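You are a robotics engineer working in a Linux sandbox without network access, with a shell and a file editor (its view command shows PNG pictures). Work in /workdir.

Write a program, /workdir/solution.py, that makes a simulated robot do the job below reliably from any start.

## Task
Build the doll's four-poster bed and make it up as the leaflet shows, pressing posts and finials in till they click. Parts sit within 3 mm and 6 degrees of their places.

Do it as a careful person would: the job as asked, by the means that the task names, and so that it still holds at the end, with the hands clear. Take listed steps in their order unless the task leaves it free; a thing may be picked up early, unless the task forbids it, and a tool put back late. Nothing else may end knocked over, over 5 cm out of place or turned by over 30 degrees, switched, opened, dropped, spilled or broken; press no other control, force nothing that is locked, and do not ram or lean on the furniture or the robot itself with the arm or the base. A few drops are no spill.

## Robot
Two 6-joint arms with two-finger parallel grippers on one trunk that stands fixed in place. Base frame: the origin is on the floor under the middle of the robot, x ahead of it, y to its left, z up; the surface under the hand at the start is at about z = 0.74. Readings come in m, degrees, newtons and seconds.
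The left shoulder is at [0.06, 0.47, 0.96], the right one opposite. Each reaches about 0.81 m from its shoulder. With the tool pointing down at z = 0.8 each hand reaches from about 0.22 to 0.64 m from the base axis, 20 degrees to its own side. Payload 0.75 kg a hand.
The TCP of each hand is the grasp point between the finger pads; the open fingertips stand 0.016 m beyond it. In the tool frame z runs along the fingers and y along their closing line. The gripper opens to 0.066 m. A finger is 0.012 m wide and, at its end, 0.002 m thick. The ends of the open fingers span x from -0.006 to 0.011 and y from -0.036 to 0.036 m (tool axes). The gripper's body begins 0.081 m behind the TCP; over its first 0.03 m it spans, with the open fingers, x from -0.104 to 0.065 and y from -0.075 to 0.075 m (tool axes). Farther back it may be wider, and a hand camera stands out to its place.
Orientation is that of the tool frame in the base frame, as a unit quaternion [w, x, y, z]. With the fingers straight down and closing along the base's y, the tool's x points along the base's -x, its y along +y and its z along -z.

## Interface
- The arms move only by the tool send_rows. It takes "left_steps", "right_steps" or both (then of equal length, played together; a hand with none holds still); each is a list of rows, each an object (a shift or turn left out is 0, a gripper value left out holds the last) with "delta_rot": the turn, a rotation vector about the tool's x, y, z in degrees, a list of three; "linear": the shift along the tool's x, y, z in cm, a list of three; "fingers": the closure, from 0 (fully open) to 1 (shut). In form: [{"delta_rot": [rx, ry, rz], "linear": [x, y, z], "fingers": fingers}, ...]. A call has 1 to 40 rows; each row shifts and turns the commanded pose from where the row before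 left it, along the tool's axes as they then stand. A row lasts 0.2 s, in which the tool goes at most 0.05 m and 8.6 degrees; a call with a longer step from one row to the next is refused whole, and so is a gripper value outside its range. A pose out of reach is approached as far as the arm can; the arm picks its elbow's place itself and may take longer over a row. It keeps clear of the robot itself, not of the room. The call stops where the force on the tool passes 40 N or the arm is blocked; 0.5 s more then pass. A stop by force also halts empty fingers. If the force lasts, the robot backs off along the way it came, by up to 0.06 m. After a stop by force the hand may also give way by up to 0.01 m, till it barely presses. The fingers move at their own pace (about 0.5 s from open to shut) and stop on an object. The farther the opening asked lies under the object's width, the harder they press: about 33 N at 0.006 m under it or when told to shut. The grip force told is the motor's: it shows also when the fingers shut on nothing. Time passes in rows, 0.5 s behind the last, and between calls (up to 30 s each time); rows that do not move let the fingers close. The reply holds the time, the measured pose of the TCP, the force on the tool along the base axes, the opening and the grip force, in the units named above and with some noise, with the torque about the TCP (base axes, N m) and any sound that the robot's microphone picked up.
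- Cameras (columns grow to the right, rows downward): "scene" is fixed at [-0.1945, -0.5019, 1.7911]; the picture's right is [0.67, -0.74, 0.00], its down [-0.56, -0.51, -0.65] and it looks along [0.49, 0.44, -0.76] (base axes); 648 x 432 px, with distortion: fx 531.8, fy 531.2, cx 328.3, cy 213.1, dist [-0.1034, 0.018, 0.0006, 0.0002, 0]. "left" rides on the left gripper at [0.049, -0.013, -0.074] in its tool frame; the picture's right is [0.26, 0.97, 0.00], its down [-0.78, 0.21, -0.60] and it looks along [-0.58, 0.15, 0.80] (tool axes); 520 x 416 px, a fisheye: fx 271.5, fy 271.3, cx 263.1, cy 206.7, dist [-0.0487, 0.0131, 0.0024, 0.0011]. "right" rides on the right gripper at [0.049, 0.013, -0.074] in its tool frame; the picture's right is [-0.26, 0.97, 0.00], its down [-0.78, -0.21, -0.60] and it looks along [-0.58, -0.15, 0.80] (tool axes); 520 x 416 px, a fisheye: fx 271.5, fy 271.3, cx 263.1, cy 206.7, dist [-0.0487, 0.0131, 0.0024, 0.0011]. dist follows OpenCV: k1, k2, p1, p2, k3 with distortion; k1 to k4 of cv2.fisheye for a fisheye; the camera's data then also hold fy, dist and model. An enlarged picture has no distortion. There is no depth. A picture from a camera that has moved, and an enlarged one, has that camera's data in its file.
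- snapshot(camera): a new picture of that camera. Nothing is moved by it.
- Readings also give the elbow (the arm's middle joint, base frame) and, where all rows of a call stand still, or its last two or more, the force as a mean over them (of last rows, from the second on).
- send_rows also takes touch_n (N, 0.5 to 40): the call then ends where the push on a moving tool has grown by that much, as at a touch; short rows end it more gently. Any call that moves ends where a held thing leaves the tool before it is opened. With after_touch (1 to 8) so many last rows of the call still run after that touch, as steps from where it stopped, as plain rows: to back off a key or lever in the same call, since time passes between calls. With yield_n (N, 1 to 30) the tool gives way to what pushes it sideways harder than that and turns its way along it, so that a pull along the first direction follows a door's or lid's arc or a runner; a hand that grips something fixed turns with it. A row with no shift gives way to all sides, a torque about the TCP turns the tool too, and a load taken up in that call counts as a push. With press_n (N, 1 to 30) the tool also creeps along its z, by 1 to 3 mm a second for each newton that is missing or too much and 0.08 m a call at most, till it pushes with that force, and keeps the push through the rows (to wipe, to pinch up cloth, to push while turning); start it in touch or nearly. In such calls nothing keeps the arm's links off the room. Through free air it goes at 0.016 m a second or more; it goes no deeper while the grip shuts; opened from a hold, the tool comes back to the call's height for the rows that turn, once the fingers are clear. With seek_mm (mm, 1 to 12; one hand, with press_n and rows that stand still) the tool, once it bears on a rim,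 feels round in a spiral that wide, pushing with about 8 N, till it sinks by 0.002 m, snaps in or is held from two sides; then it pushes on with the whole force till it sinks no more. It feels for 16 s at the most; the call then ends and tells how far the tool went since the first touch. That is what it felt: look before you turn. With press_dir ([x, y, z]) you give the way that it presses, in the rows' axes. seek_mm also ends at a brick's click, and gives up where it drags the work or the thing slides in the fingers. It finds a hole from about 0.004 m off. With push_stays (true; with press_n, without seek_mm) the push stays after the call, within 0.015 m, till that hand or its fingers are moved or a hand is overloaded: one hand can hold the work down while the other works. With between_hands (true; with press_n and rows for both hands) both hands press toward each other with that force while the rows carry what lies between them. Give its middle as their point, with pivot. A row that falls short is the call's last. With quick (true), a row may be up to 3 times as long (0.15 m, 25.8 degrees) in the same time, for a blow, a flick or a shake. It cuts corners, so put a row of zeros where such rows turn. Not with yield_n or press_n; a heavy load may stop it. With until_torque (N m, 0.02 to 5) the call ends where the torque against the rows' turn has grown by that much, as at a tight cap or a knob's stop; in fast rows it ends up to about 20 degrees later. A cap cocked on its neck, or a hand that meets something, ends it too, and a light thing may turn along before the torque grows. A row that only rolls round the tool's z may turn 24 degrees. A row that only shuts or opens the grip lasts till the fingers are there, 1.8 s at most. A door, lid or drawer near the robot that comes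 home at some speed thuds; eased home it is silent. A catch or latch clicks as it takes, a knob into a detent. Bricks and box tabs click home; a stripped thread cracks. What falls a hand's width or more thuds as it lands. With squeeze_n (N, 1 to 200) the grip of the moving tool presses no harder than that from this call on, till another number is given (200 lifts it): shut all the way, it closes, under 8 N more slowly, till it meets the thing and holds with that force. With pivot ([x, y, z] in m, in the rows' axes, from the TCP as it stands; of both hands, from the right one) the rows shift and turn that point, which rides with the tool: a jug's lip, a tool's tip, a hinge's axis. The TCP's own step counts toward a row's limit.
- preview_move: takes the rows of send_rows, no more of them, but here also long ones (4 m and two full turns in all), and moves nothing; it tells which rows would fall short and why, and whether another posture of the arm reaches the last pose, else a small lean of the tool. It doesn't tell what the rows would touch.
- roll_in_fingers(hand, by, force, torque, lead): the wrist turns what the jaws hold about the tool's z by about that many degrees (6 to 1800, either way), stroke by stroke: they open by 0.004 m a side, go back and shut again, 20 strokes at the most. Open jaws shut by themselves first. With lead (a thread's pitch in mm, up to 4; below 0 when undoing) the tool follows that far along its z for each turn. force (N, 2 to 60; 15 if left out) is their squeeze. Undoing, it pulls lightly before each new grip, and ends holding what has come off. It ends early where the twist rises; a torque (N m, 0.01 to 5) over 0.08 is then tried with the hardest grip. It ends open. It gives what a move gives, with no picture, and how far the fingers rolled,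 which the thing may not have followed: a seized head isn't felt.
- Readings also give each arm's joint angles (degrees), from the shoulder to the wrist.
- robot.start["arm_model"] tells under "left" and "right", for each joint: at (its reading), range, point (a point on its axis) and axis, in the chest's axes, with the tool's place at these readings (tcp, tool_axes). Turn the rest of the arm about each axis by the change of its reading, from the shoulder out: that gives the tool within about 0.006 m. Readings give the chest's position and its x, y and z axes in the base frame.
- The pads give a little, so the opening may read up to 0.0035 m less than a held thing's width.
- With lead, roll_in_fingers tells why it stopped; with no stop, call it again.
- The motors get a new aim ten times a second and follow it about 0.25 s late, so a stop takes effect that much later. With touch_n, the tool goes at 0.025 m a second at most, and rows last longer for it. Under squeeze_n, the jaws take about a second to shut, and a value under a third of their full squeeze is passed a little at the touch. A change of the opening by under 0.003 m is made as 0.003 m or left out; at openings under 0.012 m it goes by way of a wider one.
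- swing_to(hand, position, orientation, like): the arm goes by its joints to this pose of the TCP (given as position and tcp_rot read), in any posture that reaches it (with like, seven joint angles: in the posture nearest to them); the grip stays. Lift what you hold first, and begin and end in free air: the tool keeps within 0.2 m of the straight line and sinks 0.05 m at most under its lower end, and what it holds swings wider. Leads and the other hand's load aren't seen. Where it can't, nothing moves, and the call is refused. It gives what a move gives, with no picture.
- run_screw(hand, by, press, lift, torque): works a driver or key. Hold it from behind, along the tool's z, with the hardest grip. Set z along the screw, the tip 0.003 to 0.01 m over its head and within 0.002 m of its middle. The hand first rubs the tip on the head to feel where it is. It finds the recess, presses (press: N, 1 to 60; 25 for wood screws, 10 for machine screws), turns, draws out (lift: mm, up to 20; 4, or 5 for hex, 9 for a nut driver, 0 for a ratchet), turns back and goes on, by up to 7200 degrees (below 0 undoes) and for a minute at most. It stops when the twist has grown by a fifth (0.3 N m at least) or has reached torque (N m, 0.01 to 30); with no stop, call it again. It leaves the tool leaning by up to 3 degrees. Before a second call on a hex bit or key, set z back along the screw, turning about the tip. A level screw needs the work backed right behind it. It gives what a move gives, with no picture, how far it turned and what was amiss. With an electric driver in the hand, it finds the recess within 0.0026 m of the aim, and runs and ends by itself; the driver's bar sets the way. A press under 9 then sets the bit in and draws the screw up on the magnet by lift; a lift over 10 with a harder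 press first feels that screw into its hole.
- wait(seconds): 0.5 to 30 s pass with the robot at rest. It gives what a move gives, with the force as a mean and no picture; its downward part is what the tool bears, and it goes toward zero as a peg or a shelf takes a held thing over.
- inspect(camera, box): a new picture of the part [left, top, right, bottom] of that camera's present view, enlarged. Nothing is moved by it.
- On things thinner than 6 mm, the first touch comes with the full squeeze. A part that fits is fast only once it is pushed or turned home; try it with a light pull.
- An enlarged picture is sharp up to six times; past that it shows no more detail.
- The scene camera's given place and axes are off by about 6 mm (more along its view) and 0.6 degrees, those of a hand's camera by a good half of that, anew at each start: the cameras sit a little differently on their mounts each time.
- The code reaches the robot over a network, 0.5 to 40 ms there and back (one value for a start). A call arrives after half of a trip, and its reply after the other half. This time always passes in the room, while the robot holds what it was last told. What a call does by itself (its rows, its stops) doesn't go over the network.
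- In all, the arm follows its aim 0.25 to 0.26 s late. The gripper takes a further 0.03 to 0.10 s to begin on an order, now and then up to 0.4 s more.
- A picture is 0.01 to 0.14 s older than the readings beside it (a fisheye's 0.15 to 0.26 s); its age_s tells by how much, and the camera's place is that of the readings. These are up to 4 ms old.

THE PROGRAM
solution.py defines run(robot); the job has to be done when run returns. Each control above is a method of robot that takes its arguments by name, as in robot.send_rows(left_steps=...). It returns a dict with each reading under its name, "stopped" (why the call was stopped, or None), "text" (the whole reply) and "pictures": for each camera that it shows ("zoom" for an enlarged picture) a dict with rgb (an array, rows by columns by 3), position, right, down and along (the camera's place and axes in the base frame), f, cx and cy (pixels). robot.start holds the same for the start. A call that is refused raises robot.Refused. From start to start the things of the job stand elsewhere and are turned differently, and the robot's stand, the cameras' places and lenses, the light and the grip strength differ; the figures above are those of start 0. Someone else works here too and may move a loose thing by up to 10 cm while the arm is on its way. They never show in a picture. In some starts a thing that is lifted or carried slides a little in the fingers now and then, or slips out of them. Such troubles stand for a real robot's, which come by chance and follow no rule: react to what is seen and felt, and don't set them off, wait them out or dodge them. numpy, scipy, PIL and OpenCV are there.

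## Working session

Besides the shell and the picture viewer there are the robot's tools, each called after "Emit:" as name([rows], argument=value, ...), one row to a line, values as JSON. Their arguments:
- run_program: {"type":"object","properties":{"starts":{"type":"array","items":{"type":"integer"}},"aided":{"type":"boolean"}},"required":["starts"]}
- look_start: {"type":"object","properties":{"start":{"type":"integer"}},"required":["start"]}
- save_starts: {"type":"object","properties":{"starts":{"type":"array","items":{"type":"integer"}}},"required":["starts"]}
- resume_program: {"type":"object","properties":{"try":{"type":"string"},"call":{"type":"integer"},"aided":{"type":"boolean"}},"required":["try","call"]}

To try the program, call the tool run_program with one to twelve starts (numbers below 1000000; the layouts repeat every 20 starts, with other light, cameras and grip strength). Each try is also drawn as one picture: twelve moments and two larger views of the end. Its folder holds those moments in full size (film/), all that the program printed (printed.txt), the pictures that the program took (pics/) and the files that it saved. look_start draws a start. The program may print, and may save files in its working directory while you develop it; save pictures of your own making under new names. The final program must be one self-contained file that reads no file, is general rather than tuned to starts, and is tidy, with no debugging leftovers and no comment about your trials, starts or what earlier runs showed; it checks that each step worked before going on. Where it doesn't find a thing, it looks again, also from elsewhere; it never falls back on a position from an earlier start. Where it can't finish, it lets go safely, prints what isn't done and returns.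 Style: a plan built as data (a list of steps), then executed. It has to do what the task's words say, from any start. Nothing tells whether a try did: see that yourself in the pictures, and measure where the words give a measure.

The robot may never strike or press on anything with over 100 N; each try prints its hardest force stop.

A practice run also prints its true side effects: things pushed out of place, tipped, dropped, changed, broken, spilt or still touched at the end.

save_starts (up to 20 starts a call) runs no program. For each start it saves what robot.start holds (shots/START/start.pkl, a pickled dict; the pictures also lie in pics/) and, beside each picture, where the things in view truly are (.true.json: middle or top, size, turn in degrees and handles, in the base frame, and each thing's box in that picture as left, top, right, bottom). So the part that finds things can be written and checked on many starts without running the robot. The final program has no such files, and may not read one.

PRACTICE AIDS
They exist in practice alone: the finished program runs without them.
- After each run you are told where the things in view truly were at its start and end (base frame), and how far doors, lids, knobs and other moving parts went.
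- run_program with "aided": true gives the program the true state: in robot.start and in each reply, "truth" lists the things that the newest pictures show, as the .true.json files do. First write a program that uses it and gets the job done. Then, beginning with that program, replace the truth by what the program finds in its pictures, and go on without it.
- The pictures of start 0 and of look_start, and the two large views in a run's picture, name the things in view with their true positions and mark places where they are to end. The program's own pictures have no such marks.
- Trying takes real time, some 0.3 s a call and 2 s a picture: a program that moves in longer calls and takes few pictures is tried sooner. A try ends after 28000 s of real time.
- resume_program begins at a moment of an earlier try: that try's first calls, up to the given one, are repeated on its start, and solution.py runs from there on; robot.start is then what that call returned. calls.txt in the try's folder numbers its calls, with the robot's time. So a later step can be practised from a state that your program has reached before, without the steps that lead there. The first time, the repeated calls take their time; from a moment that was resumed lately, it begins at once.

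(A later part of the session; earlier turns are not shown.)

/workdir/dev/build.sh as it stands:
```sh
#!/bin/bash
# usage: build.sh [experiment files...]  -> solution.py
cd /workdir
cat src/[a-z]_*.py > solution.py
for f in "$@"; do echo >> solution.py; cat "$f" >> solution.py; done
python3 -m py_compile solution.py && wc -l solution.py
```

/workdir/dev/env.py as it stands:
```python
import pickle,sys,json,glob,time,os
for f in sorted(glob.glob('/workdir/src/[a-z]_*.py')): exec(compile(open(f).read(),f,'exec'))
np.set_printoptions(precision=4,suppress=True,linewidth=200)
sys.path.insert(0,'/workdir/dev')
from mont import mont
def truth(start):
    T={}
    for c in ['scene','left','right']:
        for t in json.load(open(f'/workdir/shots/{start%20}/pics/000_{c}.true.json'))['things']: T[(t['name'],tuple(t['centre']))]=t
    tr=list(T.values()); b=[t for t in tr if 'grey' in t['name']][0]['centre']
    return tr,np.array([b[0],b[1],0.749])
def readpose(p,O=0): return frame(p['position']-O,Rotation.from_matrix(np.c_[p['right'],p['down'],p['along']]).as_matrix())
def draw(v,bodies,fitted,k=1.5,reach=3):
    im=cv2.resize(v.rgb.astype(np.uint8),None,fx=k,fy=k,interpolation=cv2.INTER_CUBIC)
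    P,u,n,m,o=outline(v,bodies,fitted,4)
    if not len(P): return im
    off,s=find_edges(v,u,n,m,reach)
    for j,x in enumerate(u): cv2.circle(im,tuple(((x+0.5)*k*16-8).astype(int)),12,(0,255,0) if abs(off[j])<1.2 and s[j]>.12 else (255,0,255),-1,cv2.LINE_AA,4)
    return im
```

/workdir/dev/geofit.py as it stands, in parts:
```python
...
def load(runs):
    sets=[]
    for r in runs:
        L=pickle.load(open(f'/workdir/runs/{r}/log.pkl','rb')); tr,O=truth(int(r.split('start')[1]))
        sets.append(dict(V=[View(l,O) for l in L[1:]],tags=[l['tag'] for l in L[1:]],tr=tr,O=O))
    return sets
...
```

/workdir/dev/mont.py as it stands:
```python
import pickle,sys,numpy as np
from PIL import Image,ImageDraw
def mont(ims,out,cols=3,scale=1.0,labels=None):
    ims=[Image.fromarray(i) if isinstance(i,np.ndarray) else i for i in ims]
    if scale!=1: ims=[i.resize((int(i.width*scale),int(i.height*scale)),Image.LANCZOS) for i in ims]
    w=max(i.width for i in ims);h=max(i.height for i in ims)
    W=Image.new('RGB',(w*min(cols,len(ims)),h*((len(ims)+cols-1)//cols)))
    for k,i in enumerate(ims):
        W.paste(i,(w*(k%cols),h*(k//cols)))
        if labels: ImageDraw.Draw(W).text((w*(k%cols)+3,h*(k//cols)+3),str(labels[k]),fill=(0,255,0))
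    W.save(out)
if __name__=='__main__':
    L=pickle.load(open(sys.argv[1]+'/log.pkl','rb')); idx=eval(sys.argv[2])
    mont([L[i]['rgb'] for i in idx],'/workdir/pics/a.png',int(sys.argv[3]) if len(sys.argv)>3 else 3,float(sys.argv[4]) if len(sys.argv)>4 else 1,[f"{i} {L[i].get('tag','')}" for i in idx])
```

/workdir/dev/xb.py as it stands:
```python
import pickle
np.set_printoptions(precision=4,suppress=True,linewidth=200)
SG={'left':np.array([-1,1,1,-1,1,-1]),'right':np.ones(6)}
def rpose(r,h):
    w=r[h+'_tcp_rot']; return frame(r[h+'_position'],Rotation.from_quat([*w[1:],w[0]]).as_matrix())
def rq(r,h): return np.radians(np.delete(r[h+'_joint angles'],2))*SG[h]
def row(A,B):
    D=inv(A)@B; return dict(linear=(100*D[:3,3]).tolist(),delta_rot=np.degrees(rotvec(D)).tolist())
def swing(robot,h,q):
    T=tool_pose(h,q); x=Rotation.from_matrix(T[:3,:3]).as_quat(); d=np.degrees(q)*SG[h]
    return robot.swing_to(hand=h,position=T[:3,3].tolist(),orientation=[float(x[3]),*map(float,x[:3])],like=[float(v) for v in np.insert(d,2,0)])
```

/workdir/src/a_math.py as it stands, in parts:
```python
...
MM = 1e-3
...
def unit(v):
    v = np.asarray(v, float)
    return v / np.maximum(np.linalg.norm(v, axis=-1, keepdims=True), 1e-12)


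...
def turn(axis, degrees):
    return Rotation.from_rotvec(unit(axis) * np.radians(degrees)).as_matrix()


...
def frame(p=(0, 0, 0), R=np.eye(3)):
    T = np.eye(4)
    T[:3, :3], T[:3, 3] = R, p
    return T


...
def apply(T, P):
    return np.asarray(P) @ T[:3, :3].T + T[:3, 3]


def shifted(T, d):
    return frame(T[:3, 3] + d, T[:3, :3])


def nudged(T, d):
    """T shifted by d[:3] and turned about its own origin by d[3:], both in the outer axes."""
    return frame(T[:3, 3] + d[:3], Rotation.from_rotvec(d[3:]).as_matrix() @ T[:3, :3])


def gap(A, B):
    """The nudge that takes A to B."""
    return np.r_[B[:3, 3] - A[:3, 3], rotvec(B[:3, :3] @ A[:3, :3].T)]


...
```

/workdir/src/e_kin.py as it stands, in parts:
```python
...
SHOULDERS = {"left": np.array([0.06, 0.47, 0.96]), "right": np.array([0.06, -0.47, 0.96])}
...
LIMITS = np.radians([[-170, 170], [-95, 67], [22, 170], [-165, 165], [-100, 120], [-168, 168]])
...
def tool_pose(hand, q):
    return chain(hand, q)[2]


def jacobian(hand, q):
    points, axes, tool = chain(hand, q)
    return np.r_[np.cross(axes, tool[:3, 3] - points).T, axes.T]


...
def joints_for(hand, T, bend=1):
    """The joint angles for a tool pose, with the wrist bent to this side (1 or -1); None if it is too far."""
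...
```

Emit:
run_program(starts=[1], aided=true)

```text
start 1: the program ran to its end; ended at 91 s after 45 calls; force stops 0; side effects: none; picture: runs/008_start1/film.png
truly, at the start (base frame, m): linen trundle middle [0.334, 0.065, 0.758], turned 4.0 degrees; headboard middle [0.34, 0.205, 0.777], turned -90.0 degrees; footboard middle [0.34, -0.165, 0.766], turned -90.0 degrees; striped mattress middle [0.449, 0.213, 0.758], turned -5.0 degrees; patchwork quilt middle [0.573, 0.326, 0.753], turned -23.0 degrees; bed pillow middle [0.283, 0.302, 0.753], turned -65.0 degrees; canopy frame middle [0.44, -0.21, 0.757], turned -90.0 degrees; bed post middle [0.545, -0.145, 0.808], turned -90.0 degrees; bed post middle [0.545, -0.203, 0.808], turned -90.0 degrees; bed post middle [0.545, -0.261, 0.808], turned -90.0 degrees; bed post middle [0.545, -0.319, 0.808], turned -90.0 degrees; brass finial middle [0.56, 0.161, 0.755], turned 71.0 degrees; brass finial middle [0.278, 0.154, 0.746], turned 175.0 degrees; brass finial middle [0.367, -0.296, 0.755], turned 178.0 degrees; brass finial middle [0.363, -0.258, 0.755], turned -26.0 degrees; grey project board middle [0.45, 0.02, 0.751], turned -90.0 degrees
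truly, at the end (base frame, m): linen trundle middle [0.334, 0.065, 0.758], turned 4.0 degrees; headboard middle [0.34, 0.205, 0.777], turned -90.0 degrees; footboard middle [0.34, -0.165, 0.766], turned -90.0 degrees; striped mattress middle [0.449, 0.213, 0.758], turned -5.0 degrees; patchwork quilt middle [0.573, 0.326, 0.753], turned -23.0 degrees; bed pillow middle [0.283, 0.302, 0.753], turned -65.0 degrees; canopy frame middle [0.44, -0.21, 0.757], turned -90.0 degrees; bed post middle [0.545, -0.145, 0.808], turned -90.0 degrees; bed post middle [0.545, -0.203, 0.808], turned -90.0 degrees; bed post middle [0.545, -0.261, 0.808], turned -90.0 degrees; bed post middle [0.545, -0.319, 0.808], turned -90.0 degrees; brass finial middle [0.56, 0.161, 0.755], turned 71.0 degrees; brass finial middle [0.278, 0.154, 0.746], turned 175.0 degrees; brass finial middle [0.367, -0.296, 0.755], turned 178.0 degrees; brass finial middle [0.363, -0.258, 0.755], turned -26.0 degrees; bed frame middle [0.504, 0.02, 0.774], turned -90.0 degrees
-11.2] [ 0.1  0.7  0.7 -0.   0.   0. ] [-1.2, -1.1, -0.5] 21.1
tiny [ -2.9  -1.  -11.2] [ 0.1  0.7  0.7 -0.   0.   0. ] [-0.4, -0.9, -0.2] 21.8
tiny [ -2.9  -1.  -11.3] [ 0.1  0.7  0.7 -0.   0.   0. ] [-1.0, -1.0, -0.4] 22.5
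tiny [ -2.8  -1.  -11.3] [ 0.1  0.7  0.7 -0.   0.   0. ] [-0.3, -0.6, -0.8] 23.3
tiny [ -2.8  -1.  -11.2] [ 0.1  0.7  0.7 -0.   0.   0. ] [-0.7, -1.7, 0.6] 24.0
tiny [ -2.8  -1.  -11.2] [ 0.1  0.7  0.7 -0.   0.   0. ] [-1.6, -0.9, -0.6] 24.7
2mm [-1.9 -0.6 -9. ] [ 0.1  0.6  0.4 -0.  -0.1  0.1] [1.3, 0.3, 0.9] 25.5
2mm [-1.7 -0.5 -7.6] [ 0.1  0.5  0.3 -0.1  0.1  0.1] [0.6, 1.0, 0.9] 26.2
2mm [-1.4 -0.3 -6.2] [ 0.1  0.5  0.1 -0.1  0.2  0.1] [0.3, -0.5, 0.9] 27.1
2mm [-1.8 -0.5 -6.9] [ 0.1  0.5  0.4 -0.   0.   0.1] [0.3, 1.1, 1.5] 27.8
2mm [-1.5 -0.4 -5.8] [ 0.1  0.4  0.3 -0.1  0.   0.1] [0.2, 0.3, 1.2] 28.5
2mm [-1.3 -0.2 -5.9] [ 0.1  0.5  0.2 -0.   0.1  0.1] [1.0, 0.2, 1.6] 29.3
2mm [-1.5 -0.2 -5.7] [ 0.1  0.5  0.1 -0.   0.2  0.2] [0.7, 0.6, 0.8] 30.0
2mm [-1.3  0.  -5.9] [0.1 0.5 0.  0.  0.2 0. ] [1.1, -0.2, 1.4] 30.8
5x.4 [-1.2 -0.1 -5.7] [ 0.1  0.5 -0.  -0.   0.2  0. ] [0.0, 0.0, 1.1] 32.3
5x.4 [-1.7 -0.4 -7.1] [ 0.1  0.5  0.2 -0.1  0.2  0.1] [-0.8, 0.4, 1.5] 33.8
5x.4 [-1.4 -0.2 -7.2] [ 0.1  0.6  0.2  0.   0.1 -0. ] [-0.1, 0.5, 0.2] 35.4
5x.4 [-1.  -0.2 -6.1] [ 0.1  0.5  0.  -0.   0.1  0. ] [1.0, 0.5, 1.2] 36.9
5x.4 [-1.6 -0.5 -7.6] [0.1 0.6 0.2 0.  0.1 0.1] [-0.4, -0.2, 1.1] 38.5
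5x.4 [-1.7 -0.5 -7.3] [-0.   0.6  0.2  0.1  0.1 -0. ] [0.0, 0.4, 1.4] 40.0
5x.4 [-1.4 -0.2 -7.2] [-0.   0.7 -0.   0.   0.2  0. ] [-0.6, 0.0, 1.1] 41.5
5x.4 [-0.6  0.  -7.1] [-0.   0.8 -0.   0.   0.1  0. ] [1.1, 0.6, 1.1] 43.1
touch [-0.9 -0.3 -7. ] [-0.   0.7  0.1  0.1 -0.  -0. ] [-0.1, 0.7, 0.8] 43.8
touch [-0.8 -0.1 -6.4] [-0.   0.7  0.1  0.   0.1 -0. ] [1.1, 0.9, 1.6] 44.6
touch [-1.  -0.5 -7. ] [-0.   0.7  0.1  0.1  0.1 -0.1] [0.1, 0.8, 1.6] 45.3
touch [-0.7 -0.1 -8.1] [-0.   0.8 -0.   0.   0.2 -0.1] [0.3, 0.5, 1.6] 46.0
touch [-0.6 -0.3 -8.1] [-0.   0.8 -0.1  0.1  0.1 -0.1] [0.7, 0.9, 0.1] 46.8
touch [-0.5  0.  -8. ] [-0.   0.9 -0.1  0.   0.1 -0.1] [0.2, -0.9, 1.4] 47.5
other [-0.6 -0.1 -8.2] [-0.   0.9 -0.1  0.   0.1 -0.1] [-0.1, 0.3, 1.3] 48.3
other [-0.6 -0.2 -8.4] [-0.   0.9 -0.1  0.   0.1 -0.1] [0.2, 0.2, 0.5] 49.0
other [-0.6 -0.3 -8.8] [-0.   0.9 -0.1  0.   0.1 -0.2] [0.0, 0.0, 0.6] 49.7
wait [ -1.3  -1.3 -11.9] [-0.1  1.1  0.1  0.  -0.  -0.2] [0.7, -0.3, 0.0] 70.3
wait [ -1.5  -1.5 -13.5] [-0.1  1.3  0.2  0.  -0.  -0.2] [-0.1, -0.5, 0.5] 90.8
```

```bash
cd /workdir && head -14 runs/008_start1/printed.txt
```

```text
swing [ -5.7  -3.  -11.8] [ 0.2  0.5  1.  -0.4  0.6  0.5] [-2.9, -1.8, -0.4] 1.4
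still1 [ -4.6  -1.2 -11.1] [ 0.2  0.5  1.  -0.1  0.1  0.1] [-3.0, -1.1, 0.0] 2.1
still1 [ -4.5  -1.2 -11.1] [ 0.2  0.5  1.  -0.1  0.1  0.1] [-1.9, -1.6, -0.7] 2.9
still1 [ -4.4  -1.2 -11.1] [ 0.2  0.5  1.  -0.1  0.1  0.1] [-2.4, -1.6, -0.9] 3.6
still1 [ -4.3  -1.2 -11. ] [ 0.2  0.5  0.9 -0.1  0.1  0.1] [-2.7, -0.8, 0.5] 4.3
still1 [ -4.2  -1.1 -11. ] [ 0.2  0.5  0.9 -0.1  0.1  0.1] [-2.5, -0.7, 0.0] 5.1
still10 [ -4.  -1. -11.] [ 0.2  0.5  0.9 -0.1  0.1  0.1] [-1.9, -0.6, -0.8] 7.6
still10 [ -3.7  -0.9 -11. ] [ 0.1  0.6  0.8 -0.1 -0.   0.1] [-1.8, -1.5, 0.2] 10.2
still10 [ -3.5  -0.9 -11. ] [ 0.1  0.6  0.8  0.  -0.   0.1] [-0.9, -1.3, 0.0] 12.7
wait [ -3.2  -1.1 -11. ] [ 0.1  0.6  0.8  0.  -0.  -0. ] [-1.3, -1.3, -0.2] 15.2
wait [ -3.1  -1.1 -11.1] [ 0.1  0.6  0.7  0.  -0.  -0. ] [-1.1, -0.7, -0.8] 17.8
wait [ -3.   -1.  -11.2] [ 0.1  0.7  0.7  0.  -0.  -0. ] [-1.0, -0.9, 0.7] 20.3
tiny [ -2.9  -1.  -11.2] [ 0.1  0.7  0.7 -0.   0.   0. ] [-1.2, -1.1, -0.5] 21.1
tiny [ -2.9  -1.  -11.2] [ 0.1  0.7  0.7 -0.   0.   0. ] [-0.4, -0.9, -0.2] 21.8
```

```bash
cd /workdir && cat >> dev/xb.py <<'EOF'
def tilted(h,p,tilt,roll=0):
    d=np.asarray(p)-SHOULDERS[h]; return frame(p,turn(Z,np.degrees(np.arctan2(d[1],d[0])))@turn(Y,180-tilt)@turn(Z,roll))
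EOF
cat > dev/x1.py <<'EOF'
def run(robot):
  log=[]
  for h,p,tilt in(('right',[.45,-.04,.82],30),('left',[.53,.26,.80],0)):
    C=tilted(h,p,tilt); 
    def rec(tag,r):
        g=gap(C,rpose(r,h)); q=rq(r,h); tau=jacobian(h,q).T@np.r_[r[h+'_ft_force'],r[h+'_torque']]
        print(tag,(np.array(r[h+'_position'])*1e3),(g[:3]*1e3).round(0),np.degrees(q-joints_for(h,C)).round(1)[[0,1,2,4]],r[h+'_ft_force'],tau[[0,1,2,4]].round(1),r['stopped'] or '')
    def go(C2,n=1,hold=2,**kw):
        nonlocal C
        rs=[row(C,nudged(C,gap(C,C2)/n))]*n+[{} for _ in range(hold)]; rs[0]=dict(rs[0],fingers=1); r=robot.send_rows(**{h+'_steps':rs},**kw); C=C2; return r
    swing(robot,h,joints_for(h,shifted(C,[0,0,.12]))); C=shifted(C,[0,0,.12]); rec('down',go(shifted(C,[0,0,-.135]),6))
    for k in range(9): rec('z',go(shifted(C,[0,0,-.008]),2))
    for k in range(3): rec('up',go(shifted(C,[0,0,.026]),2))
    rec('up',go(shifted(C,[0,0,.01]),2))
    r=go(shifted(C,[0,0,-.05]),10,0,touch_n=4); rec('touch',r); print(r['text'].split('\n')[0])
    C=rpose(r,h); r=robot.wait(seconds=1); rec('wait',r)
    for f in(5,15,28):
        r=robot.send_rows(**{h+'_steps':[{}]*15},press_n=f,press_dir=(C[:3,:3].T@-Z).tolist()); rec('press',r); print(r['text'].split('\n')[0],r['time'])
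        r=robot.wait(seconds=1); rec('wait',r)
    r=swing(robot,h,joints_for(h,C)); rec('swing',r)
    rec('up',go(shifted(C,[0,0,.05]),2))
    rec('up',go(shifted(C,[0,0,.1]),3))
EOF
dev/build.sh dev/xb.py dev/x1.py
```

```text
526 solution.py
```

Emit:
run_program(starts=[1], aided=true)

```text
start 1: the program ran to its end; ended at 88 s after 52 calls; force stops 2, the hardest at 42 N; side effects: none; picture: runs/009_start1/film.png
truly, at the start (base frame, m): linen trundle middle [0.334, 0.065, 0.758], turned 4.0 degrees; headboard middle [0.34, 0.205, 0.777], turned -90.0 degrees; footboard middle [0.34, -0.165, 0.766], turned -90.0 degrees; striped mattress middle [0.449, 0.213, 0.758], turned -5.0 degrees; patchwork quilt middle [0.573, 0.326, 0.753], turned -23.0 degrees; bed pillow middle [0.283, 0.302, 0.753], turned -65.0 degrees; canopy frame middle [0.44, -0.21, 0.757], turned -90.0 degrees; bed post middle [0.545, -0.145, 0.808], turned -90.0 degrees; bed post middle [0.545, -0.203, 0.808], turned -90.0 degrees; bed post middle [0.545, -0.261, 0.808], turned -90.0 degrees; bed post middle [0.545, -0.319, 0.808], turned -90.0 degrees; brass finial middle [0.56, 0.161, 0.755], turned 71.0 degrees; brass finial middle [0.278, 0.154, 0.746], turned 175.0 degrees; brass finial middle [0.367, -0.296, 0.755], turned 178.0 degrees; brass finial middle [0.363, -0.258, 0.755], turned -26.0 degrees; grey project board middle [0.45, 0.02, 0.751], turned -90.0 degrees
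truly, at the end (base frame, m): linen trundle middle [0.335, 0.065, 0.758], turned 4.0 degrees; headboard middle [0.341, 0.205, 0.777], turned -90.0 degrees; footboard middle [0.341, -0.165, 0.766], turned -90.0 degrees; striped mattress middle [0.45, 0.213, 0.758], turned -5.0 degrees; patchwork quilt middle [0.574, 0.326, 0.753], turned -23.0 degrees; bed pillow middle [0.283, 0.302, 0.753], turned -65.0 degrees; canopy frame middle [0.441, -0.21, 0.757], turned -90.0 degrees; bed post middle [0.546, -0.145, 0.808], turned -90.0 degrees; bed post middle [0.546, -0.203, 0.808], turned -90.0 degrees; brass finial middle [0.562, 0.161, 0.755], turned -17.0 degrees; brass finial middle [0.278, 0.154, 0.746], turned 175.0 degrees; brass finial middle [0.367, -0.299, 0.755], turned -92.0 degrees; brass finial middle [0.362, -0.262, 0.755], turned -116.0 degrees; bed frame middle [0.504, 0.02, 0.774], turned -90.0 degrees; grey project board middle [0.451, 0.02, 0.751], turned -90.0 degrees; bed leaflet middle [0.748, -0.027, 0.873], turned -90.0 degrees
.2] [ 0.1 -3.5 -1.6  0.2] 
z [527.8 260.5 765.2] [-2.  1.  4.] [-0.  -0.5  0.   1.1] [-5.1, 2.8, 14.3] [ 0.2 -6.1 -1.4  1.3] 
z [528.5 260.2 765.1] [-2.  0. 12.] [-0.  -1.4  0.1  1.8] [-11.9, 5.2, 25.1] [ -0.  -10.1  -1.5   2.9] 
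z [530.4 259.4 765. ] [ 0. -1. 20.] [-0.  -2.2  0.1  2. ] [-13.9, 5.8, 29.9] [ -0.2 -12.1  -1.9   3.3] 
z [531.9 261.1 765.8] [ 2.  1. 29.] [ 0.1 -3.3  0.1  2.9] [0.4, 0.7, 0.5] [ 0.4 -0.3 -0.2 -0.1] stopped in row 3 (left hand): the force on the tool passed its limit at 42 N (the readings are from after the stop); the commanded pose is now the measured one
z [532.3 260.7 765.5] [ 2.  1. 36.] [ 0.1 -4.2  0.3  3.5] [-4.1, 2.3, 6.1] [ 0.2 -2.2  0.2  1. ] 
z [532.9 260.3 765.3] [ 3.  0. 44.] [ 0.1 -5.1  0.4  4.2] [-11.8, 5.1, 19.9] [-0.1 -7.7 -0.4  2.7] 
z [533.  260.2 765.1] [ 3.  0. 52.] [ 0.1 -6.1  0.6  4.8] [-12.7, 5.9, 25.9] [  0.1 -10.3  -1.3   3.1] 
up [531.7 261.1 766.1] [ 2.  1. 27.] [ 0.1 -2.9 -0.   2.9] [0.3, 0.1, -0.1] [ 0.1  0.  -0.  -0. ] 
up [527.3 262.9 782.2] [-3.  3. 17.] [ 0.1 -1.8 -0.2  3.1] [0.7, -0.1, -1.7] [ 0.1  0.7  0.2 -0.2] 
up [526.9 263.1 807.2] [-3.  3. 16.] [ 0.1 -1.6 -0.5  3.3] [0.5, 0.1, -1.0] [ 0.1  0.4  0.1 -0.1] 
up [526.9 263.  818. ] [-3.  3. 17.] [ 0.1 -1.6 -0.6  3.4] [0.3, 0.2, -1.1] [ 0.1  0.5  0.2 -0.1] 
touch [534.7 259.1 785.6] [ 5. -1. 35.] [ 0.1 -3.5 -0.7  3.3] [0.6, -0.2, 0.6] [ 0.  -0.4 -0.4 -0.1] 
time: 67.2
wait [534.5 259.2 785.2] [-0.  0. -0.] [ 0.  0.  0. -0.] [1.1, -1.2, 0.8] [-0.3 -0.6 -0.7 -0.3] 
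press [535.3 258.6 765.8] [  1.  -1. -20.] [ 0.   2.1  0.1 -2.3] [0.8, 0.6, 5.9] [ 0.5 -3.2 -1.7 -0.2] 
time: 72.3 72.3
wait [535.3 258.6 765.9] [  1.  -1. -20.] [ 0.   2.1  0.1 -2.3] [1.7, -0.8, 3.1] [-0.  -2.  -1.5 -0.4] 
press [535.5 258.5 765.6] [  1.  -1. -20.] [-0.1  2.2  0.1 -2.4] [-4.9, 2.8, 14.5] [ 0.2 -6.4 -1.7  1.2] 
time: 77.3 77.3
wait [535.5 258.5 765.6] [  1.  -1. -20.] [-0.1  2.1  0.1 -2.4] [-4.5, 2.6, 14.1] [ 0.3 -6.3 -1.8  1. ] 
press [535.8 258.4 765.1] [  1.  -1. -20.] [-0.1  2.2  0.1 -2.5] [-15.2, 7.1, 28.8] [  0.1 -11.4  -1.3   3.5] 
time: 82.4 82.4
wait [535.8 258.3 765.1] [  1.  -1. -20.] [-0.1  2.2  0.1 -2.5] [-14.0, 6.9, 27.1] [  0.3 -10.8  -1.3   3.3] 
swing [528.3 261.8 766.1] [ -6.   3. -19.] [ 0.   1.9  0.5 -0.6] [3.6, -0.7, -1.4] [ 0.4  0.  -0.9 -0.7] 
up [525.4 263.5 810.8] [ -9.   4. -25.] [ 0.   2.1  1.2 -0.3] [-0.2, -0.4, -2.6] [-0.2  1.3  0.7 -0. ] 
up [530.1 261.9 910.6] [ -5.   3. -25.] [ 0.   2.1  1.1 -0.2] [0.2, -0.1, -1.6] [ 0.   0.8  0.3 -0.1]
```

```bash
cd /workdir && head -32 runs/009_start1/printed.txt
```

```text
down [446.9 -39.6 798.2] [-3.  0. -7.] [ 0.2  0.7 -0.1  0.2] [-0.2, 0.7, 0.8] [ 0.4 -0.5 -0.4 -0.1] 
z [446.5 -40.2 790.7] [-4. -0. -6.] [0.2 0.6 0.1 0.2] [0.4, 0.9, 1.3] [ 0.1 -0.8 -0.7 -0.2] 
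z [447.5 -38.7 789.9] [-3.  1.  1.] [ 0.2 -0.2  0.1  0.2] [-2.8, -3.2, 7.8] [-0.1 -3.7 -1.   0.1] 
z [449.6 -36.9 789.6] [-0.  3.  9.] [ 0.2 -0.9 -0.   0.2] [-6.9, -7.5, 16.5] [ 0.  -7.6 -1.7  0.3] 
z [451.7 -34.8 789.7] [ 2.  5. 17.] [ 0.2 -1.6 -0.1  0.2] [-8.3, -8.6, 22.3] [  0.3 -10.7  -3.1  -0. ] 
z [454.4 -31.9 789.7] [ 4.  8. 25.] [ 0.2 -2.2 -0.4  0.3] [-9.9, -9.5, 26.7] [  0.6 -13.1  -4.   -0.2] 
z [456.8 -28.7 789.6] [ 7. 11. 33.] [ 0.2 -2.9 -0.5 -0.1] [-11.0, -10.7, 30.0] [  0.6 -14.9  -4.7  -0.4] 
z [459.5 -26.  789.6] [10. 14. 41.] [ 0.2 -3.5 -0.8  0.2] [-13.2, -14.0, 33.8] [  0.3 -16.5  -4.7  -0.2] 
z [459.3 -22.5 790.5] [ 9. 18. 50.] [ 0.5 -4.4 -0.8  0.4] [-0.1, -1.3, 1.0] [-0.5 -0.5 -0.   0. ] stopped in row 3 (right hand): the force on the tool passed its limit at 40 N (the readings are from after the stop); the commanded pose is now the measured one
z [460.5 -21.6 790.5] [11. 18. 58.] [ 0.5 -5.4 -0.6  0.7] [-1.9, -3.2, 4.4] [-0.4 -2.  -0.2  0.2] 
up [457.6 -24.8 799.4] [ 8. 15. 40.] [ 0.4 -3.4 -1.2  0.5] [1.6, 2.4, -1.8] [ 0.2  0.6 -0.4 -0.3] 
up [456.4 -26.6 825.3] [ 6. 13. 40.] [ 0.4 -3.5 -1.   0.4] [1.3, 3.3, -1.1] [ 0.7  0.2 -0.7 -0.5] 
up [454.4 -29.2 850.6] [ 4. 11. 40.] [ 0.4 -3.4 -0.7  0.4] [1.3, 2.4, -1.4] [ 0.4  0.5 -0.4 -0.3] 
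up [453.  -30.8 859.4] [ 3.  9. 38.] [ 0.4 -3.6 -0.5  0.6] [0.6, 0.4, -1.5] [-0.1  0.8  0.3 -0. ] 
touch [458.7 -24.3 827.9] [ 9. 16. 57.] [ 0.4 -5.2 -0.8  0.7] [-0.1, -0.1, 0.0] [-0.   0.1  0.1  0.1] 
time: 23.4
wait [458.7 -24.5 827.4] [ 0. -0. -0.] [0.  0.  0.1 0.1] [0.4, 0.7, 2.0] [ 0.1 -1.3 -1.  -0.3] 
press [459.8 -23.1 790.5] [  1.   1. -37.] [ 0.   4.4  0.3 -5.3] [-2.3, -2.2, 7.3] [ 0.1 -3.7 -1.4 -0.2] 
time: 28.5 28.5
wait [459.9 -23.1 790.5] [  1.   1. -37.] [ 0.   4.5  0.3 -5.3] [-3.9, -3.3, 8.6] [ 0.4 -4.2 -1.1 -0.1] 
press [462.6 -20.5 790.2] [  4.   4. -38.] [ 0.   4.8 -0.  -6.3] [-5.2, -6.8, 15.4] [-0.4 -7.7 -2.3 -0.3] 
time: 33.5 33.5
wait [462.7 -20.4 790.2] [  4.   4. -38.] [ 0.   4.8 -0.  -6.4] [-4.7, -5.4, 14.3] [-0.  -7.3 -2.5 -0.5] 
press [470.8 -11.3 790.1] [ 12.  13. -38.] [ 0.   6.2 -1.2 -9.7] [-10.7, -10.7, 28.8] [  0.5 -14.9  -5.1  -1.2] 
time: 38.6 38.6
wait [470.9 -11.2 790.1] [ 12.  13. -38.] [ 0.   6.3 -1.2 -9.7] [-11.1, -12.0, 29.5] [  0.2 -15.1  -4.8  -1. ] 
swing [456.1 -29.3 805.2] [ -3.  -5. -23.] [-0.1  2.1  0.4 -0.6] [2.4, 2.4, -1.6] [-0.1  0.4 -0.6 -0.4] 
up [453.5 -31.  849.3] [ -5.  -7. -29.] [-0.1  2.2  1.  -0.1] [-0.5, -0.2, -2.4] [0.1 1.4 1.  0.3] 
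up [457.1 -27.7 949.3] [ -2.  -3. -29.] [-0.1  2.2  0.9  0.1] [-0.4, 0.1, -1.5] [0.2 0.9 0.6 0.2] 
down [528.5 260.1 779.6] [-2.  0. -5.] [-0.   0.7 -0.3  0.3] [0.2, 1.2, 1.7] [ 0.6 -0.8 -0.3  0.1] 
z [527.9 260.5 771.4] [-2.  1. -6.] [-0.   0.7 -0.1  0.2] [-0.2, 0.1, 0.2] [ 0.  -0.   0.1  0.1] 
z [527.6 260.6 765.4] [-2.  1. -4.] [-0.   0.4  0.1  0.3] [-0.4, 0.3, 7.2] [ 0.1 -3.5 -1.6  0.2] 
```

```bash
cd /workdir && cat > dev/x1.py <<'EOF'
import time
def run(robot):
    h='right'; q0=np.radians([35,30,70,10,60,10.]); C=tool_pose(h,q0); swing(robot,h,q0); robot.wait(seconds=20); log=[]
    for mode,sizes in(('roll',(.01,.03,.1,.3,1,4)),('down',(.03,.1,.3,1,3)),('side',(.03,.1,.3,1,3))):
      for s in sizes:
        P=[];t0=time.time()
        for k in range(14):
            n=1 if s>=1 else 3
            step=dict(delta_rot=[0,0,s]) if mode=='roll' else row(C,shifted(C,np.array([0,0,-1] if mode=='down' else [-.57,.82,0])*s*MM))
            for _ in range(n): C=C@frame(np.array(step.get('linear',[0,0,0]))/100,Rotation.from_rotvec(step['delta_rot'],degrees=True).as_matrix())
            r=robot.send_rows(right_steps=[step]*n); P.append(gap(C,rpose(r,h))[:3]*1e3@turn(Z,35)); log.append((mode,s,C,{k:v for k,v in r.items() if k!='pictures'}))
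        P=np.array(P); print(mode,s,'jit',(np.diff(P[4:],axis=0).std(0)/1.414).round(2),P[:,dict(roll=0,down=2,side=1)[mode]].round(1),round(time.time()-t0,1))
    pickle.dump(log,open('log.pkl','wb'))
EOF
dev/build.sh dev/xb.py dev/x1.py
```

```text
517 solution.py
```

Emit:
run_program(starts=[1], aided=true)

```text
start 1: the program ran to its end; ended at 244 s after 226 calls; force stops 0; side effects: none; picture: runs/010_start1/film.png
truly, at the start (base frame, m): linen trundle middle [0.334, 0.065, 0.758], turned 4.0 degrees; headboard middle [0.34, 0.205, 0.777], turned -90.0 degrees; footboard middle [0.34, -0.165, 0.766], turned -90.0 degrees; striped mattress middle [0.449, 0.213, 0.758], turned -5.0 degrees; patchwork quilt middle [0.573, 0.326, 0.753], turned -23.0 degrees; bed pillow middle [0.283, 0.302, 0.753], turned -65.0 degrees; canopy frame middle [0.44, -0.21, 0.757], turned -90.0 degrees; bed post middle [0.545, -0.145, 0.808], turned -90.0 degrees; bed post middle [0.545, -0.203, 0.808], turned -90.0 degrees; bed post middle [0.545, -0.261, 0.808], turned -90.0 degrees; bed post middle [0.545, -0.319, 0.808], turned -90.0 degrees; brass finial middle [0.56, 0.161, 0.755], turned 71.0 degrees; brass finial middle [0.278, 0.154, 0.746], turned 175.0 degrees; brass finial middle [0.367, -0.296, 0.755], turned 178.0 degrees; brass finial middle [0.363, -0.258, 0.755], turned -26.0 degrees; grey project board middle [0.45, 0.02, 0.751], turned -90.0 degrees
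truly, at the end (base frame, m): linen trundle middle [0.334, 0.065, 0.758], turned 4.0 degrees; headboard middle [0.34, 0.205, 0.777], turned -90.0 degrees; footboard middle [0.34, -0.165, 0.766], turned -90.0 degrees; striped mattress middle [0.449, 0.213, 0.758], turned -5.0 degrees; patchwork quilt middle [0.573, 0.326, 0.753], turned -23.0 degrees; bed pillow middle [0.283, 0.302, 0.753], turned -65.0 degrees; canopy frame middle [0.44, -0.21, 0.757], turned -90.0 degrees; bed post middle [0.545, -0.145, 0.808], turned -90.0 degrees; bed post middle [0.545, -0.203, 0.808], turned -90.0 degrees; bed post middle [0.545, -0.261, 0.808], turned -90.0 degrees; bed post middle [0.545, -0.319, 0.808], turned -90.0 degrees; brass finial middle [0.56, 0.161, 0.755], turned 71.0 degrees; brass finial middle [0.278, 0.154, 0.746], turned 175.0 degrees; brass finial middle [0.367, -0.296, 0.755], turned 178.0 degrees; brass finial middle [0.363, -0.258, 0.755], turned -26.0 degrees; bed frame middle [0.504, 0.02, 0.774], turned -90.0 degrees
roll 0.01 jit [0.17 0.02 0.05] [-3.4 -3.4 -3.2 -3.1 -3.1 -3.  -3.1 -3.2 -3.1 -3.1 -3.1 -3.1 -3.1 -2.4] 34.5
roll 0.03 jit [0.05 0.03 0.02] [-2.4 -2.2 -2.2 -2.2 -3.6 -3.6 -3.5 -3.5 -3.3 -3.3 -3.1 -3.1 -3.  -3. ] 43.9
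roll 0.1 jit [0.35 0.05 0.11] [-2.4 -3.5 -2.9 -2.6 -2.  -2.9 -2.7 -2.7 -2.6 -2.6 -2.5 -2.4 -2.5 -3.8] 42.6
roll 0.3 jit [0.79 0.33 0.28] [-3.9 -3.7 -3.8 -3.6 -3.9 -1.9 -3.3 -3.7 -1.7 -2.2 -3.3 -2.9 -2.9 -2.9] 43.0
roll 1 jit [0.56 0.52 0.2 ] [-2.3 -2.9 -3.  -2.5 -2.1 -3.2 -2.6 -3.9 -3.1 -2.6 -2.7 -3.9 -3.5 -3.5] 23.5
roll 4 jit [0.55 0.18 0.19] [-3.3 -2.5 -3.9 -3.7 -3.4 -2.2 -3.3 -2.8 -2.  -2.3 -2.5 -1.7 -2.7 -2.2] 30.5
down 0.03 jit [0.12 0.01 0.06] [-13.3 -13.3 -13.3 -13.3 -13.3 -13.4 -13.1 -13.  -13.  -12.9 -12.8 -12.7 -12.6 -12.5] 33.3
down 0.1 jit [0.12 0.04 0.05] [-12.2 -11.9 -11.7 -11.4 -11.1 -10.8 -10.4 -10.2 -10.   -9.8  -9.6  -9.3  -9.   -8.8] 34.2
down 0.3 jit [0.27 0.15 0.41] [-8.  -7.2 -6.4 -6.1 -5.6 -4.8 -5.2 -5.7 -5.1 -5.4 -6.3 -5.7 -5.6 -5. ] 29.5
down 1 jit [0.28 0.1  0.59] [-6.4 -5.5 -5.2 -4.4 -5.6 -5.4 -5.1 -4.8 -6.8 -6.  -5.3 -5.2 -4.4 -5. ] 16.7
down 3 jit [0.24 0.13 0.22] [-4.6 -6.  -4.7 -4.6 -4.9 -5.1 -4.9 -5.1 -4.8 -5.4 -5.8 -5.7 -5.8 -5.4] 18.8
side 0.03 jit [0.04 0.04 0.09] [-0.4 -0.6 -0.7 -0.8 -0.9 -1.1 -1.2 -1.2 -1.3 -1.5 -1.5 -1.7 -1.9 -2. ] 25.9
side 0.1 jit [0.05 0.04 0.05] [-2.3 -2.7 -2.8 -3.1 -3.4 -3.7 -3.9 -4.1 -4.4 -4.7 -4.9 -5.2 -5.4 -5.6] 26.4
side 0.3 jit [0.12 0.27 0.07] [-6.  -6.3 -6.6 -6.  -5.7 -5.9 -5.8 -5.5 -5.5 -5.5 -4.9 -4.6 -5.4 -5.2] 21.7
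side 1 jit [0.08 0.55 0.09] [-5.  -5.4 -5.3 -4.9 -5.4 -6.4 -5.5 -5.  -5.8 -4.8 -5.6 -5.4 -5.  -5.8] 15.2
side 3 jit [0.21 0.38 0.26] [-5.  -5.9 -5.6 -5.2 -4.9 -5.1 -4.9 -5.1 -5.2 -4.6 -5.5 -5.3 -5.7 -4.8] 15.7
```

```bash
cd /workdir && cat > dev/a1.py <<'EOF'
exec(open('/workdir/dev/env.py').read()); exec(open('/workdir/dev/xb.py').read())
L=pickle.load(open(f'runs/010_start1/log.pkl','rb'))
for mode,s,C,r in L[8:56]:
    x=Rotation.from_matrix(C[:3,:3]).as_quat()[[3,0,1,2]]; x*=np.sign(x[2])
    print(s,x.round(4),r['right_tcp_rot'],np.degrees(joints_for('right',C))[3:].round(2),r['right_joint angles'],r['right_position'])
EOF
python3 dev/a1.py
```

```text
0.01 [ 0.1281 -0.181   0.9647  0.1422] [0.117, -0.183, 0.967, 0.137] [10.   60.   10.27] [35.0, 30.8, 0.0, 70.6, 10.1, 60.2, 9.9] [0.5036, -0.1226, 0.9415]
0.01 [ 0.1281 -0.1807  0.9647  0.1422] [0.117, -0.183, 0.967, 0.137] [10.  60.  10.3] [35.0, 30.8, 0.0, 70.6, 10.1, 60.2, 9.9] [0.5036, -0.1226, 0.9414]
0.01 [ 0.1281 -0.1805  0.9648  0.1422] [0.117, -0.183, 0.967, 0.137] [10.   60.   10.33] [35.0, 30.8, 0.0, 70.6, 10.1, 60.2, 9.9] [0.5036, -0.1226, 0.9414]
0.01 [ 0.128  -0.1802  0.9648  0.1423] [0.117, -0.183, 0.967, 0.137] [10.   60.   10.36] [35.0, 30.8, 0.0, 70.6, 10.1, 60.2, 9.9] [0.5036, -0.1226, 0.9413]
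0.01 [ 0.128  -0.18    0.9649  0.1423] [0.117, -0.183, 0.967, 0.137] [10.   60.   10.39] [35.0, 30.8, 0.0, 70.6, 10.1, 60.2, 9.9] [0.5036, -0.1226, 0.9413]
0.01 [ 0.128  -0.1797  0.9649  0.1423] [0.118, -0.18, 0.967, 0.138] [10.   60.   10.42] [35.0, 30.8, 0.0, 70.6, 10.1, 60.0, 10.1] [0.5042, -0.1222, 0.9414]
0.03 [ 0.1278 -0.1789  0.9651  0.1424] [0.118, -0.18, 0.967, 0.138] [10.   60.   10.51] [35.0, 30.8, 0.0, 70.6, 10.1, 60.0, 10.2] [0.5042, -0.1222, 0.9413]
0.03 [ 0.1277 -0.1782  0.9652  0.1425] [0.118, -0.18, 0.967, 0.139] [10.  60.  10.6] [35.0, 30.8, 0.0, 70.6, 10.1, 59.9, 10.2] [0.5043, -0.1221, 0.9413]
0.03 [ 0.1276 -0.1774  0.9653  0.1426] [0.118, -0.18, 0.967, 0.139] [10.   60.   10.69] [35.0, 30.8, 0.0, 70.6, 10.1, 59.9, 10.2] [0.5043, -0.1221, 0.9412]
0.03 [ 0.1275 -0.1767  0.9655  0.1427] [0.118, -0.18, 0.967, 0.139] [10.   60.   10.78] [35.0, 30.8, 0.0, 70.6, 10.1, 59.9, 10.2] [0.5043, -0.1221, 0.9411]
0.03 [ 0.1274 -0.1759  0.9656  0.1428] [0.114, -0.178, 0.968, 0.137] [10.   60.   10.87] [35.0, 30.8, 0.0, 70.6, 10.1, 60.3, 10.4] [0.5032, -0.123, 0.9406]
0.03 [ 0.1273 -0.1752  0.9658  0.1429] [0.114, -0.177, 0.968, 0.138] [10.   60.   10.96] [35.0, 30.8, 0.0, 70.6, 10.1, 60.4, 10.6] [0.5032, -0.123, 0.9406]
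0.03 [ 0.1272 -0.1744  0.9659  0.143 ] [0.114, -0.177, 0.968, 0.138] [10.   60.   11.05] [35.0, 30.8, 0.0, 70.5, 10.1, 60.4, 10.6] [0.5033, -0.1229, 0.9407]
0.03 [ 0.1271 -0.1736  0.966   0.1431] [0.114, -0.177, 0.968, 0.138] [10.   60.   11.14] [35.0, 30.9, 0.0, 70.5, 10.1, 60.4, 10.6] [0.5033, -0.1229, 0.9407]
0.03 [ 0.1269 -0.1729  0.9662  0.1432] [0.114, -0.175, 0.968, 0.138] [10.   60.   11.23] [35.0, 30.9, 0.0, 70.5, 10.1, 60.3, 10.8] [0.5035, -0.1228, 0.9407]
0.03 [ 0.1268 -0.1721  0.9663  0.1433] [0.114, -0.175, 0.968, 0.138] [10.   60.   11.32] [35.0, 30.9, 0.0, 70.5, 10.1, 60.3, 10.8] [0.5035, -0.1228, 0.9407]
0.03 [ 0.1267 -0.1714  0.9664  0.1434] [0.114, -0.175, 0.968, 0.138] [10.   60.   11.41] [35.0, 30.9, 0.0, 70.5, 10.1, 60.3, 10.8] [0.5036, -0.1227, 0.9407]
0.03 [ 0.1266 -0.1706  0.9666  0.1435] [0.114, -0.173, 0.968, 0.139] [10.  60.  11.5] [35.0, 30.9, 0.0, 70.5, 10.1, 60.3, 11.1] [0.5037, -0.1227, 0.9407]
0.03 [ 0.1265 -0.1698  0.9667  0.1436] [0.114, -0.172, 0.969, 0.139] [10.   60.   11.59] [35.0, 30.9, 0.0, 70.5, 10.1, 60.3, 11.2] [0.5037, -0.1226, 0.9407]
0.03 [ 0.1264 -0.1691  0.9668  0.1437] [0.114, -0.172, 0.969, 0.139] [10.   60.   11.68] [35.0, 30.9, 0.0, 70.5, 10.1, 60.3, 11.2] [0.5037, -0.1226, 0.9407]
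0.1 [ 0.126  -0.1666  0.9673  0.1441] [0.115, -0.17, 0.969, 0.14] [10.   60.   11.98] [35.0, 30.9, 0.0, 70.5, 10.1, 60.1, 11.4] [0.5042, -0.1222, 0.9409]
0.1 [ 0.1256 -0.164   0.9677  0.1444] [0.111, -0.166, 0.97, 0.139] [10.   60.   12.28] [35.0, 30.9, 0.0, 70.5, 10.1, 60.4, 11.8] [0.5032, -0.1227, 0.9405]
0.1 [ 0.1253 -0.1615  0.9681  0.1447] [0.113, -0.165, 0.97, 0.139] [10.   60.   12.58] [35.0, 30.9, 0.0, 70.5, 10.1, 60.2, 12.0] [0.5037, -0.1224, 0.9407]
0.1 [ 0.1249 -0.1589  0.9686  0.145 ] [0.114, -0.161, 0.97, 0.14] [10.   60.   12.88] [35.0, 30.9, 0.0, 70.5, 10.1, 60.1, 12.4] [0.504, -0.1223, 0.9409]
0.1 [ 0.1245 -0.1564  0.969   0.1454] [0.115, -0.158, 0.971, 0.14] [10.   60.   13.18] [35.0, 30.9, 0.0, 70.5, 10.1, 60.0, 12.7] [0.5045, -0.122, 0.941]
0.1 [ 0.1241 -0.1539  0.9694  0.1457] [0.112, -0.156, 0.971, 0.14] [10.   60.   13.48] [35.0, 30.9, 0.0, 70.5, 10.1, 60.2, 13.0] [0.5038, -0.1225, 0.9406]
0.1 [ 0.1237 -0.1513  0.9698  0.146 ] [0.112, -0.154, 0.972, 0.14] [10.   60.   13.78] [35.0, 30.9, 0.0, 70.5, 10.1, 60.2, 13.2] [0.5039, -0.1224, 0.9406]
0.1 [ 0.1233 -0.1488  0.9702  0.1463] [0.112, -0.152, 0.972, 0.141] [10.   60.   14.08] [35.0, 30.9, 0.0, 70.5, 10.1, 60.1, 13.5] [0.5039, -0.1224, 0.9405]
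0.1 [ 0.123  -0.1463  0.9706  0.1467] [0.111, -0.15, 0.972, 0.142] [10.   60.   14.38] [35.0, 30.9, 0.0, 70.5, 10.1, 60.1, 13.8] [0.504, -0.1224, 0.9405]
0.1 [ 0.1226 -0.1437  0.9709  0.147 ] [0.112, -0.147, 0.973, 0.141] [10.   60.   14.68] [35.0, 30.9, 0.0, 70.5, 10.1, 60.1, 14.1] [0.504, -0.1223, 0.9405]
0.1 [ 0.1222 -0.1412  0.9713  0.1473] [0.111, -0.145, 0.973, 0.142] [10.   60.   14.98] [35.0, 30.9, 0.0, 70.5, 10.1, 60.1, 14.4] [0.5041, -0.1223, 0.9404]
0.1 [ 0.1218 -0.1386  0.9717  0.1476] [0.111, -0.143, 0.973, 0.142] [10.   60.   15.28] [35.0, 30.9, 0.0, 70.6, 10.1, 60.0, 14.6] [0.5042, -0.1223, 0.9404]
0.1 [ 0.1214 -0.1361  0.972   0.148 ] [0.111, -0.141, 0.973, 0.142] [10.   60.   15.58] [35.0, 30.9, 0.0, 70.6, 10.1, 60.0, 14.7] [0.5041, -0.1223, 0.94]
0.1 [ 0.121  -0.1335  0.9724  0.1483] [0.107, -0.135, 0.975, 0.141] [10.   60.   15.88] [35.0, 30.9, 0.0, 70.6, 10.1, 60.4, 15.6] [0.5031, -0.1232, 0.9398]
0.3 [ 0.1199 -0.1259  0.9734  0.1492] [0.106, -0.128, 0.976, 0.141] [10.   60.   16.78] [35.0, 30.9, 0.0, 70.5, 9.9, 60.4, 16.5] [0.5033, -0.1235, 0.9398]
0.3 [ 0.1187 -0.1182  0.9744  0.1502] [0.106, -0.119, 0.977, 0.141] [10.   60.   17.68] [35.0, 31.0, 0.0, 70.5, 9.7, 60.4, 17.5] [0.5038, -0.124, 0.9398]
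0.3 [ 0.1175 -0.1106  0.9753  0.1511] [0.103, -0.113, 0.978, 0.144] [10.   60.   18.58] [35.0, 31.0, 0.0, 70.5, 10.1, 60.5, 18.2] [0.5032, -0.1232, 0.9399]
0.3 [ 0.1163 -0.1029  0.9761  0.152 ] [0.103, -0.104, 0.979, 0.143] [10.   60.   19.48] [35.0, 31.0, 0.0, 70.5, 9.8, 60.4, 19.2] [0.5037, -0.1236, 0.94]
0.3 [ 0.1151 -0.0953  0.9769  0.1529] [0.101, -0.097, 0.98, 0.144] [10.   60.   20.38] [35.0, 31.0, 0.0, 70.4, 9.8, 60.6, 20.1] [0.5034, -0.1237, 0.9399]
0.3 [ 0.1139 -0.0876  0.9776  0.1538] [0.104, -0.086, 0.98, 0.146] [10.   60.   21.28] [35.0, 31.0, 0.0, 70.4, 9.7, 60.0, 21.4] [0.5053, -0.123, 0.9401]
0.3 [ 0.1127 -0.0799  0.9783  0.1547] [0.101, -0.082, 0.981, 0.145] [10.   60.   22.18] [35.0, 31.0, 0.0, 70.5, 9.8, 60.3, 21.9] [0.5041, -0.1236, 0.9395]
0.3 [ 0.1115 -0.0722  0.9789  0.1556] [0.099, -0.073, 0.982, 0.145] [10.   60.   23.08] [35.0, 31.0, 0.0, 70.5, 9.8, 60.5, 22.9] [0.5038, -0.1239, 0.9395]
0.3 [ 0.1103 -0.0645  0.9794  0.1564] [0.101, -0.066, 0.981, 0.15] [10.   60.   23.98] [35.0, 31.0, 0.0, 70.5, 10.1, 59.9, 23.6] [0.5048, -0.1219, 0.9402]
0.3 [ 0.109  -0.0568  0.9799  0.1573] [0.099, -0.057, 0.982, 0.15] [10.   60.   24.88] [35.0, 31.0, 0.0, 70.5, 9.9, 60.0, 24.7] [0.5048, -0.1228, 0.9401]
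0.3 [ 0.1078 -0.0491  0.9803  0.1582] [0.096, -0.051, 0.983, 0.149] [10.   60.   25.78] [35.0, 31.0, 0.0, 70.5, 9.9, 60.3, 25.5] [0.5038, -0.1233, 0.9394]
0.3 [ 0.1065 -0.0414  0.9806  0.159 ] [0.096, -0.043, 0.983, 0.151] [10.   60.   26.68] [35.0, 31.0, 0.0, 70.5, 9.9, 60.1, 26.4] [0.5042, -0.1231, 0.9395]
0.3 [ 0.1053 -0.0337  0.9809  0.1598] [0.095, -0.035, 0.983, 0.151] [10.   60.   27.58] [35.0, 31.0, 0.0, 70.5, 9.9, 60.1, 27.2] [0.5042, -0.1231, 0.9395]
0.3 [ 0.104  -0.026   0.9812  0.1607] [0.094, -0.028, 0.984, 0.152] [10.   60.   28.48] [35.0, 31.0, 0.0, 70.5, 9.9, 60.1, 28.0] [0.5042, -0.1231, 0.9395]
```

```bash
cd /workdir && cat >> dev/xb.py <<'EOF'
LOG=[]
def pic(robot,r,cam,box=None,tag=''):
    x=robot.snapshot(camera=cam) if box is None else robot.inspect(camera=cam,box=[int(b) for b in box])
    p=dict(list(x['pictures'].values())[0]); p.update(cam=cam,box=box,tag=tag,read={k:v for k,v in r.items() if k not in('pictures','truth','text')}); LOG.append(p); return p
def sproj(p,P):
    C=(np.atleast_2d(P)-p['position'])@np.array([p['right'],p['down'],p['along']]).T; x=C[:,:2]/C[:,2:]; r2=(x**2).sum(1)[:,None]; k=p['dist']
    return x*(1+k[0]*r2+k[1]*r2**2)*p['f']+[p['cx'],p['cy']]
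def ok(h,T):
    for b in(1,-1):
        q=joints_for(h,T,b)
        if q is not None and (q>LIMITS[:,0]).all() and (q<LIMITS[:,1]).all() and abs(q[4])>.2: return q
EOF
cat > dev/x1.py <<'EOF'
def run(robot):
    sc=robot.start['pictures']['scene']; h='left'; p=np.array([.42,.42,1.06]); s=unit(p-sc['position'])
    swing(robot,'right',np.radians([-50,-20,110,0,80,0]))
    z=unit(np.cross(s,np.cross([.5,-.3,-1],s)))
    for name,R in(('x',np.c_[s,np.cross(z,s),z]),('-x',np.c_[-s,np.cross(z,-s),z]),('y',np.c_[np.cross(s,z),s,z]),('-y',np.c_[np.cross(-s,z),-s,z])):
        for zz in (0,30,-30,60,-60,90,-90):
            q=ok(h,frame(p,turn(s,zz)@R))
            if q is not None: break
        print(name,zz,q)
        if q is None: continue
        swing(robot,h,q)
        for f in(0,.8,1):
            r=robot.send_rows(left_steps=[dict(fingers=f),{},{},{}]); T=rpose(r,h); print(f,r['left_width'])
            if f==0: u=sproj(sc,apply(T,[0,0,-.08]))[0]; pic(robot,r,'scene',[u[0]-96,u[1]-64,u[0]+96,u[1]+64],name)
            u=sproj(sc,apply(T,[0,0,-.025]))[0]; pic(robot,r,'scene',[u[0]-48,u[1]-32,u[0]+48,u[1]+32],name)
    pickle.dump(LOG,open('log.pkl','wb'))
EOF
dev/build.sh dev/xb.py dev/x1.py
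```

```text
531 solution.py
```

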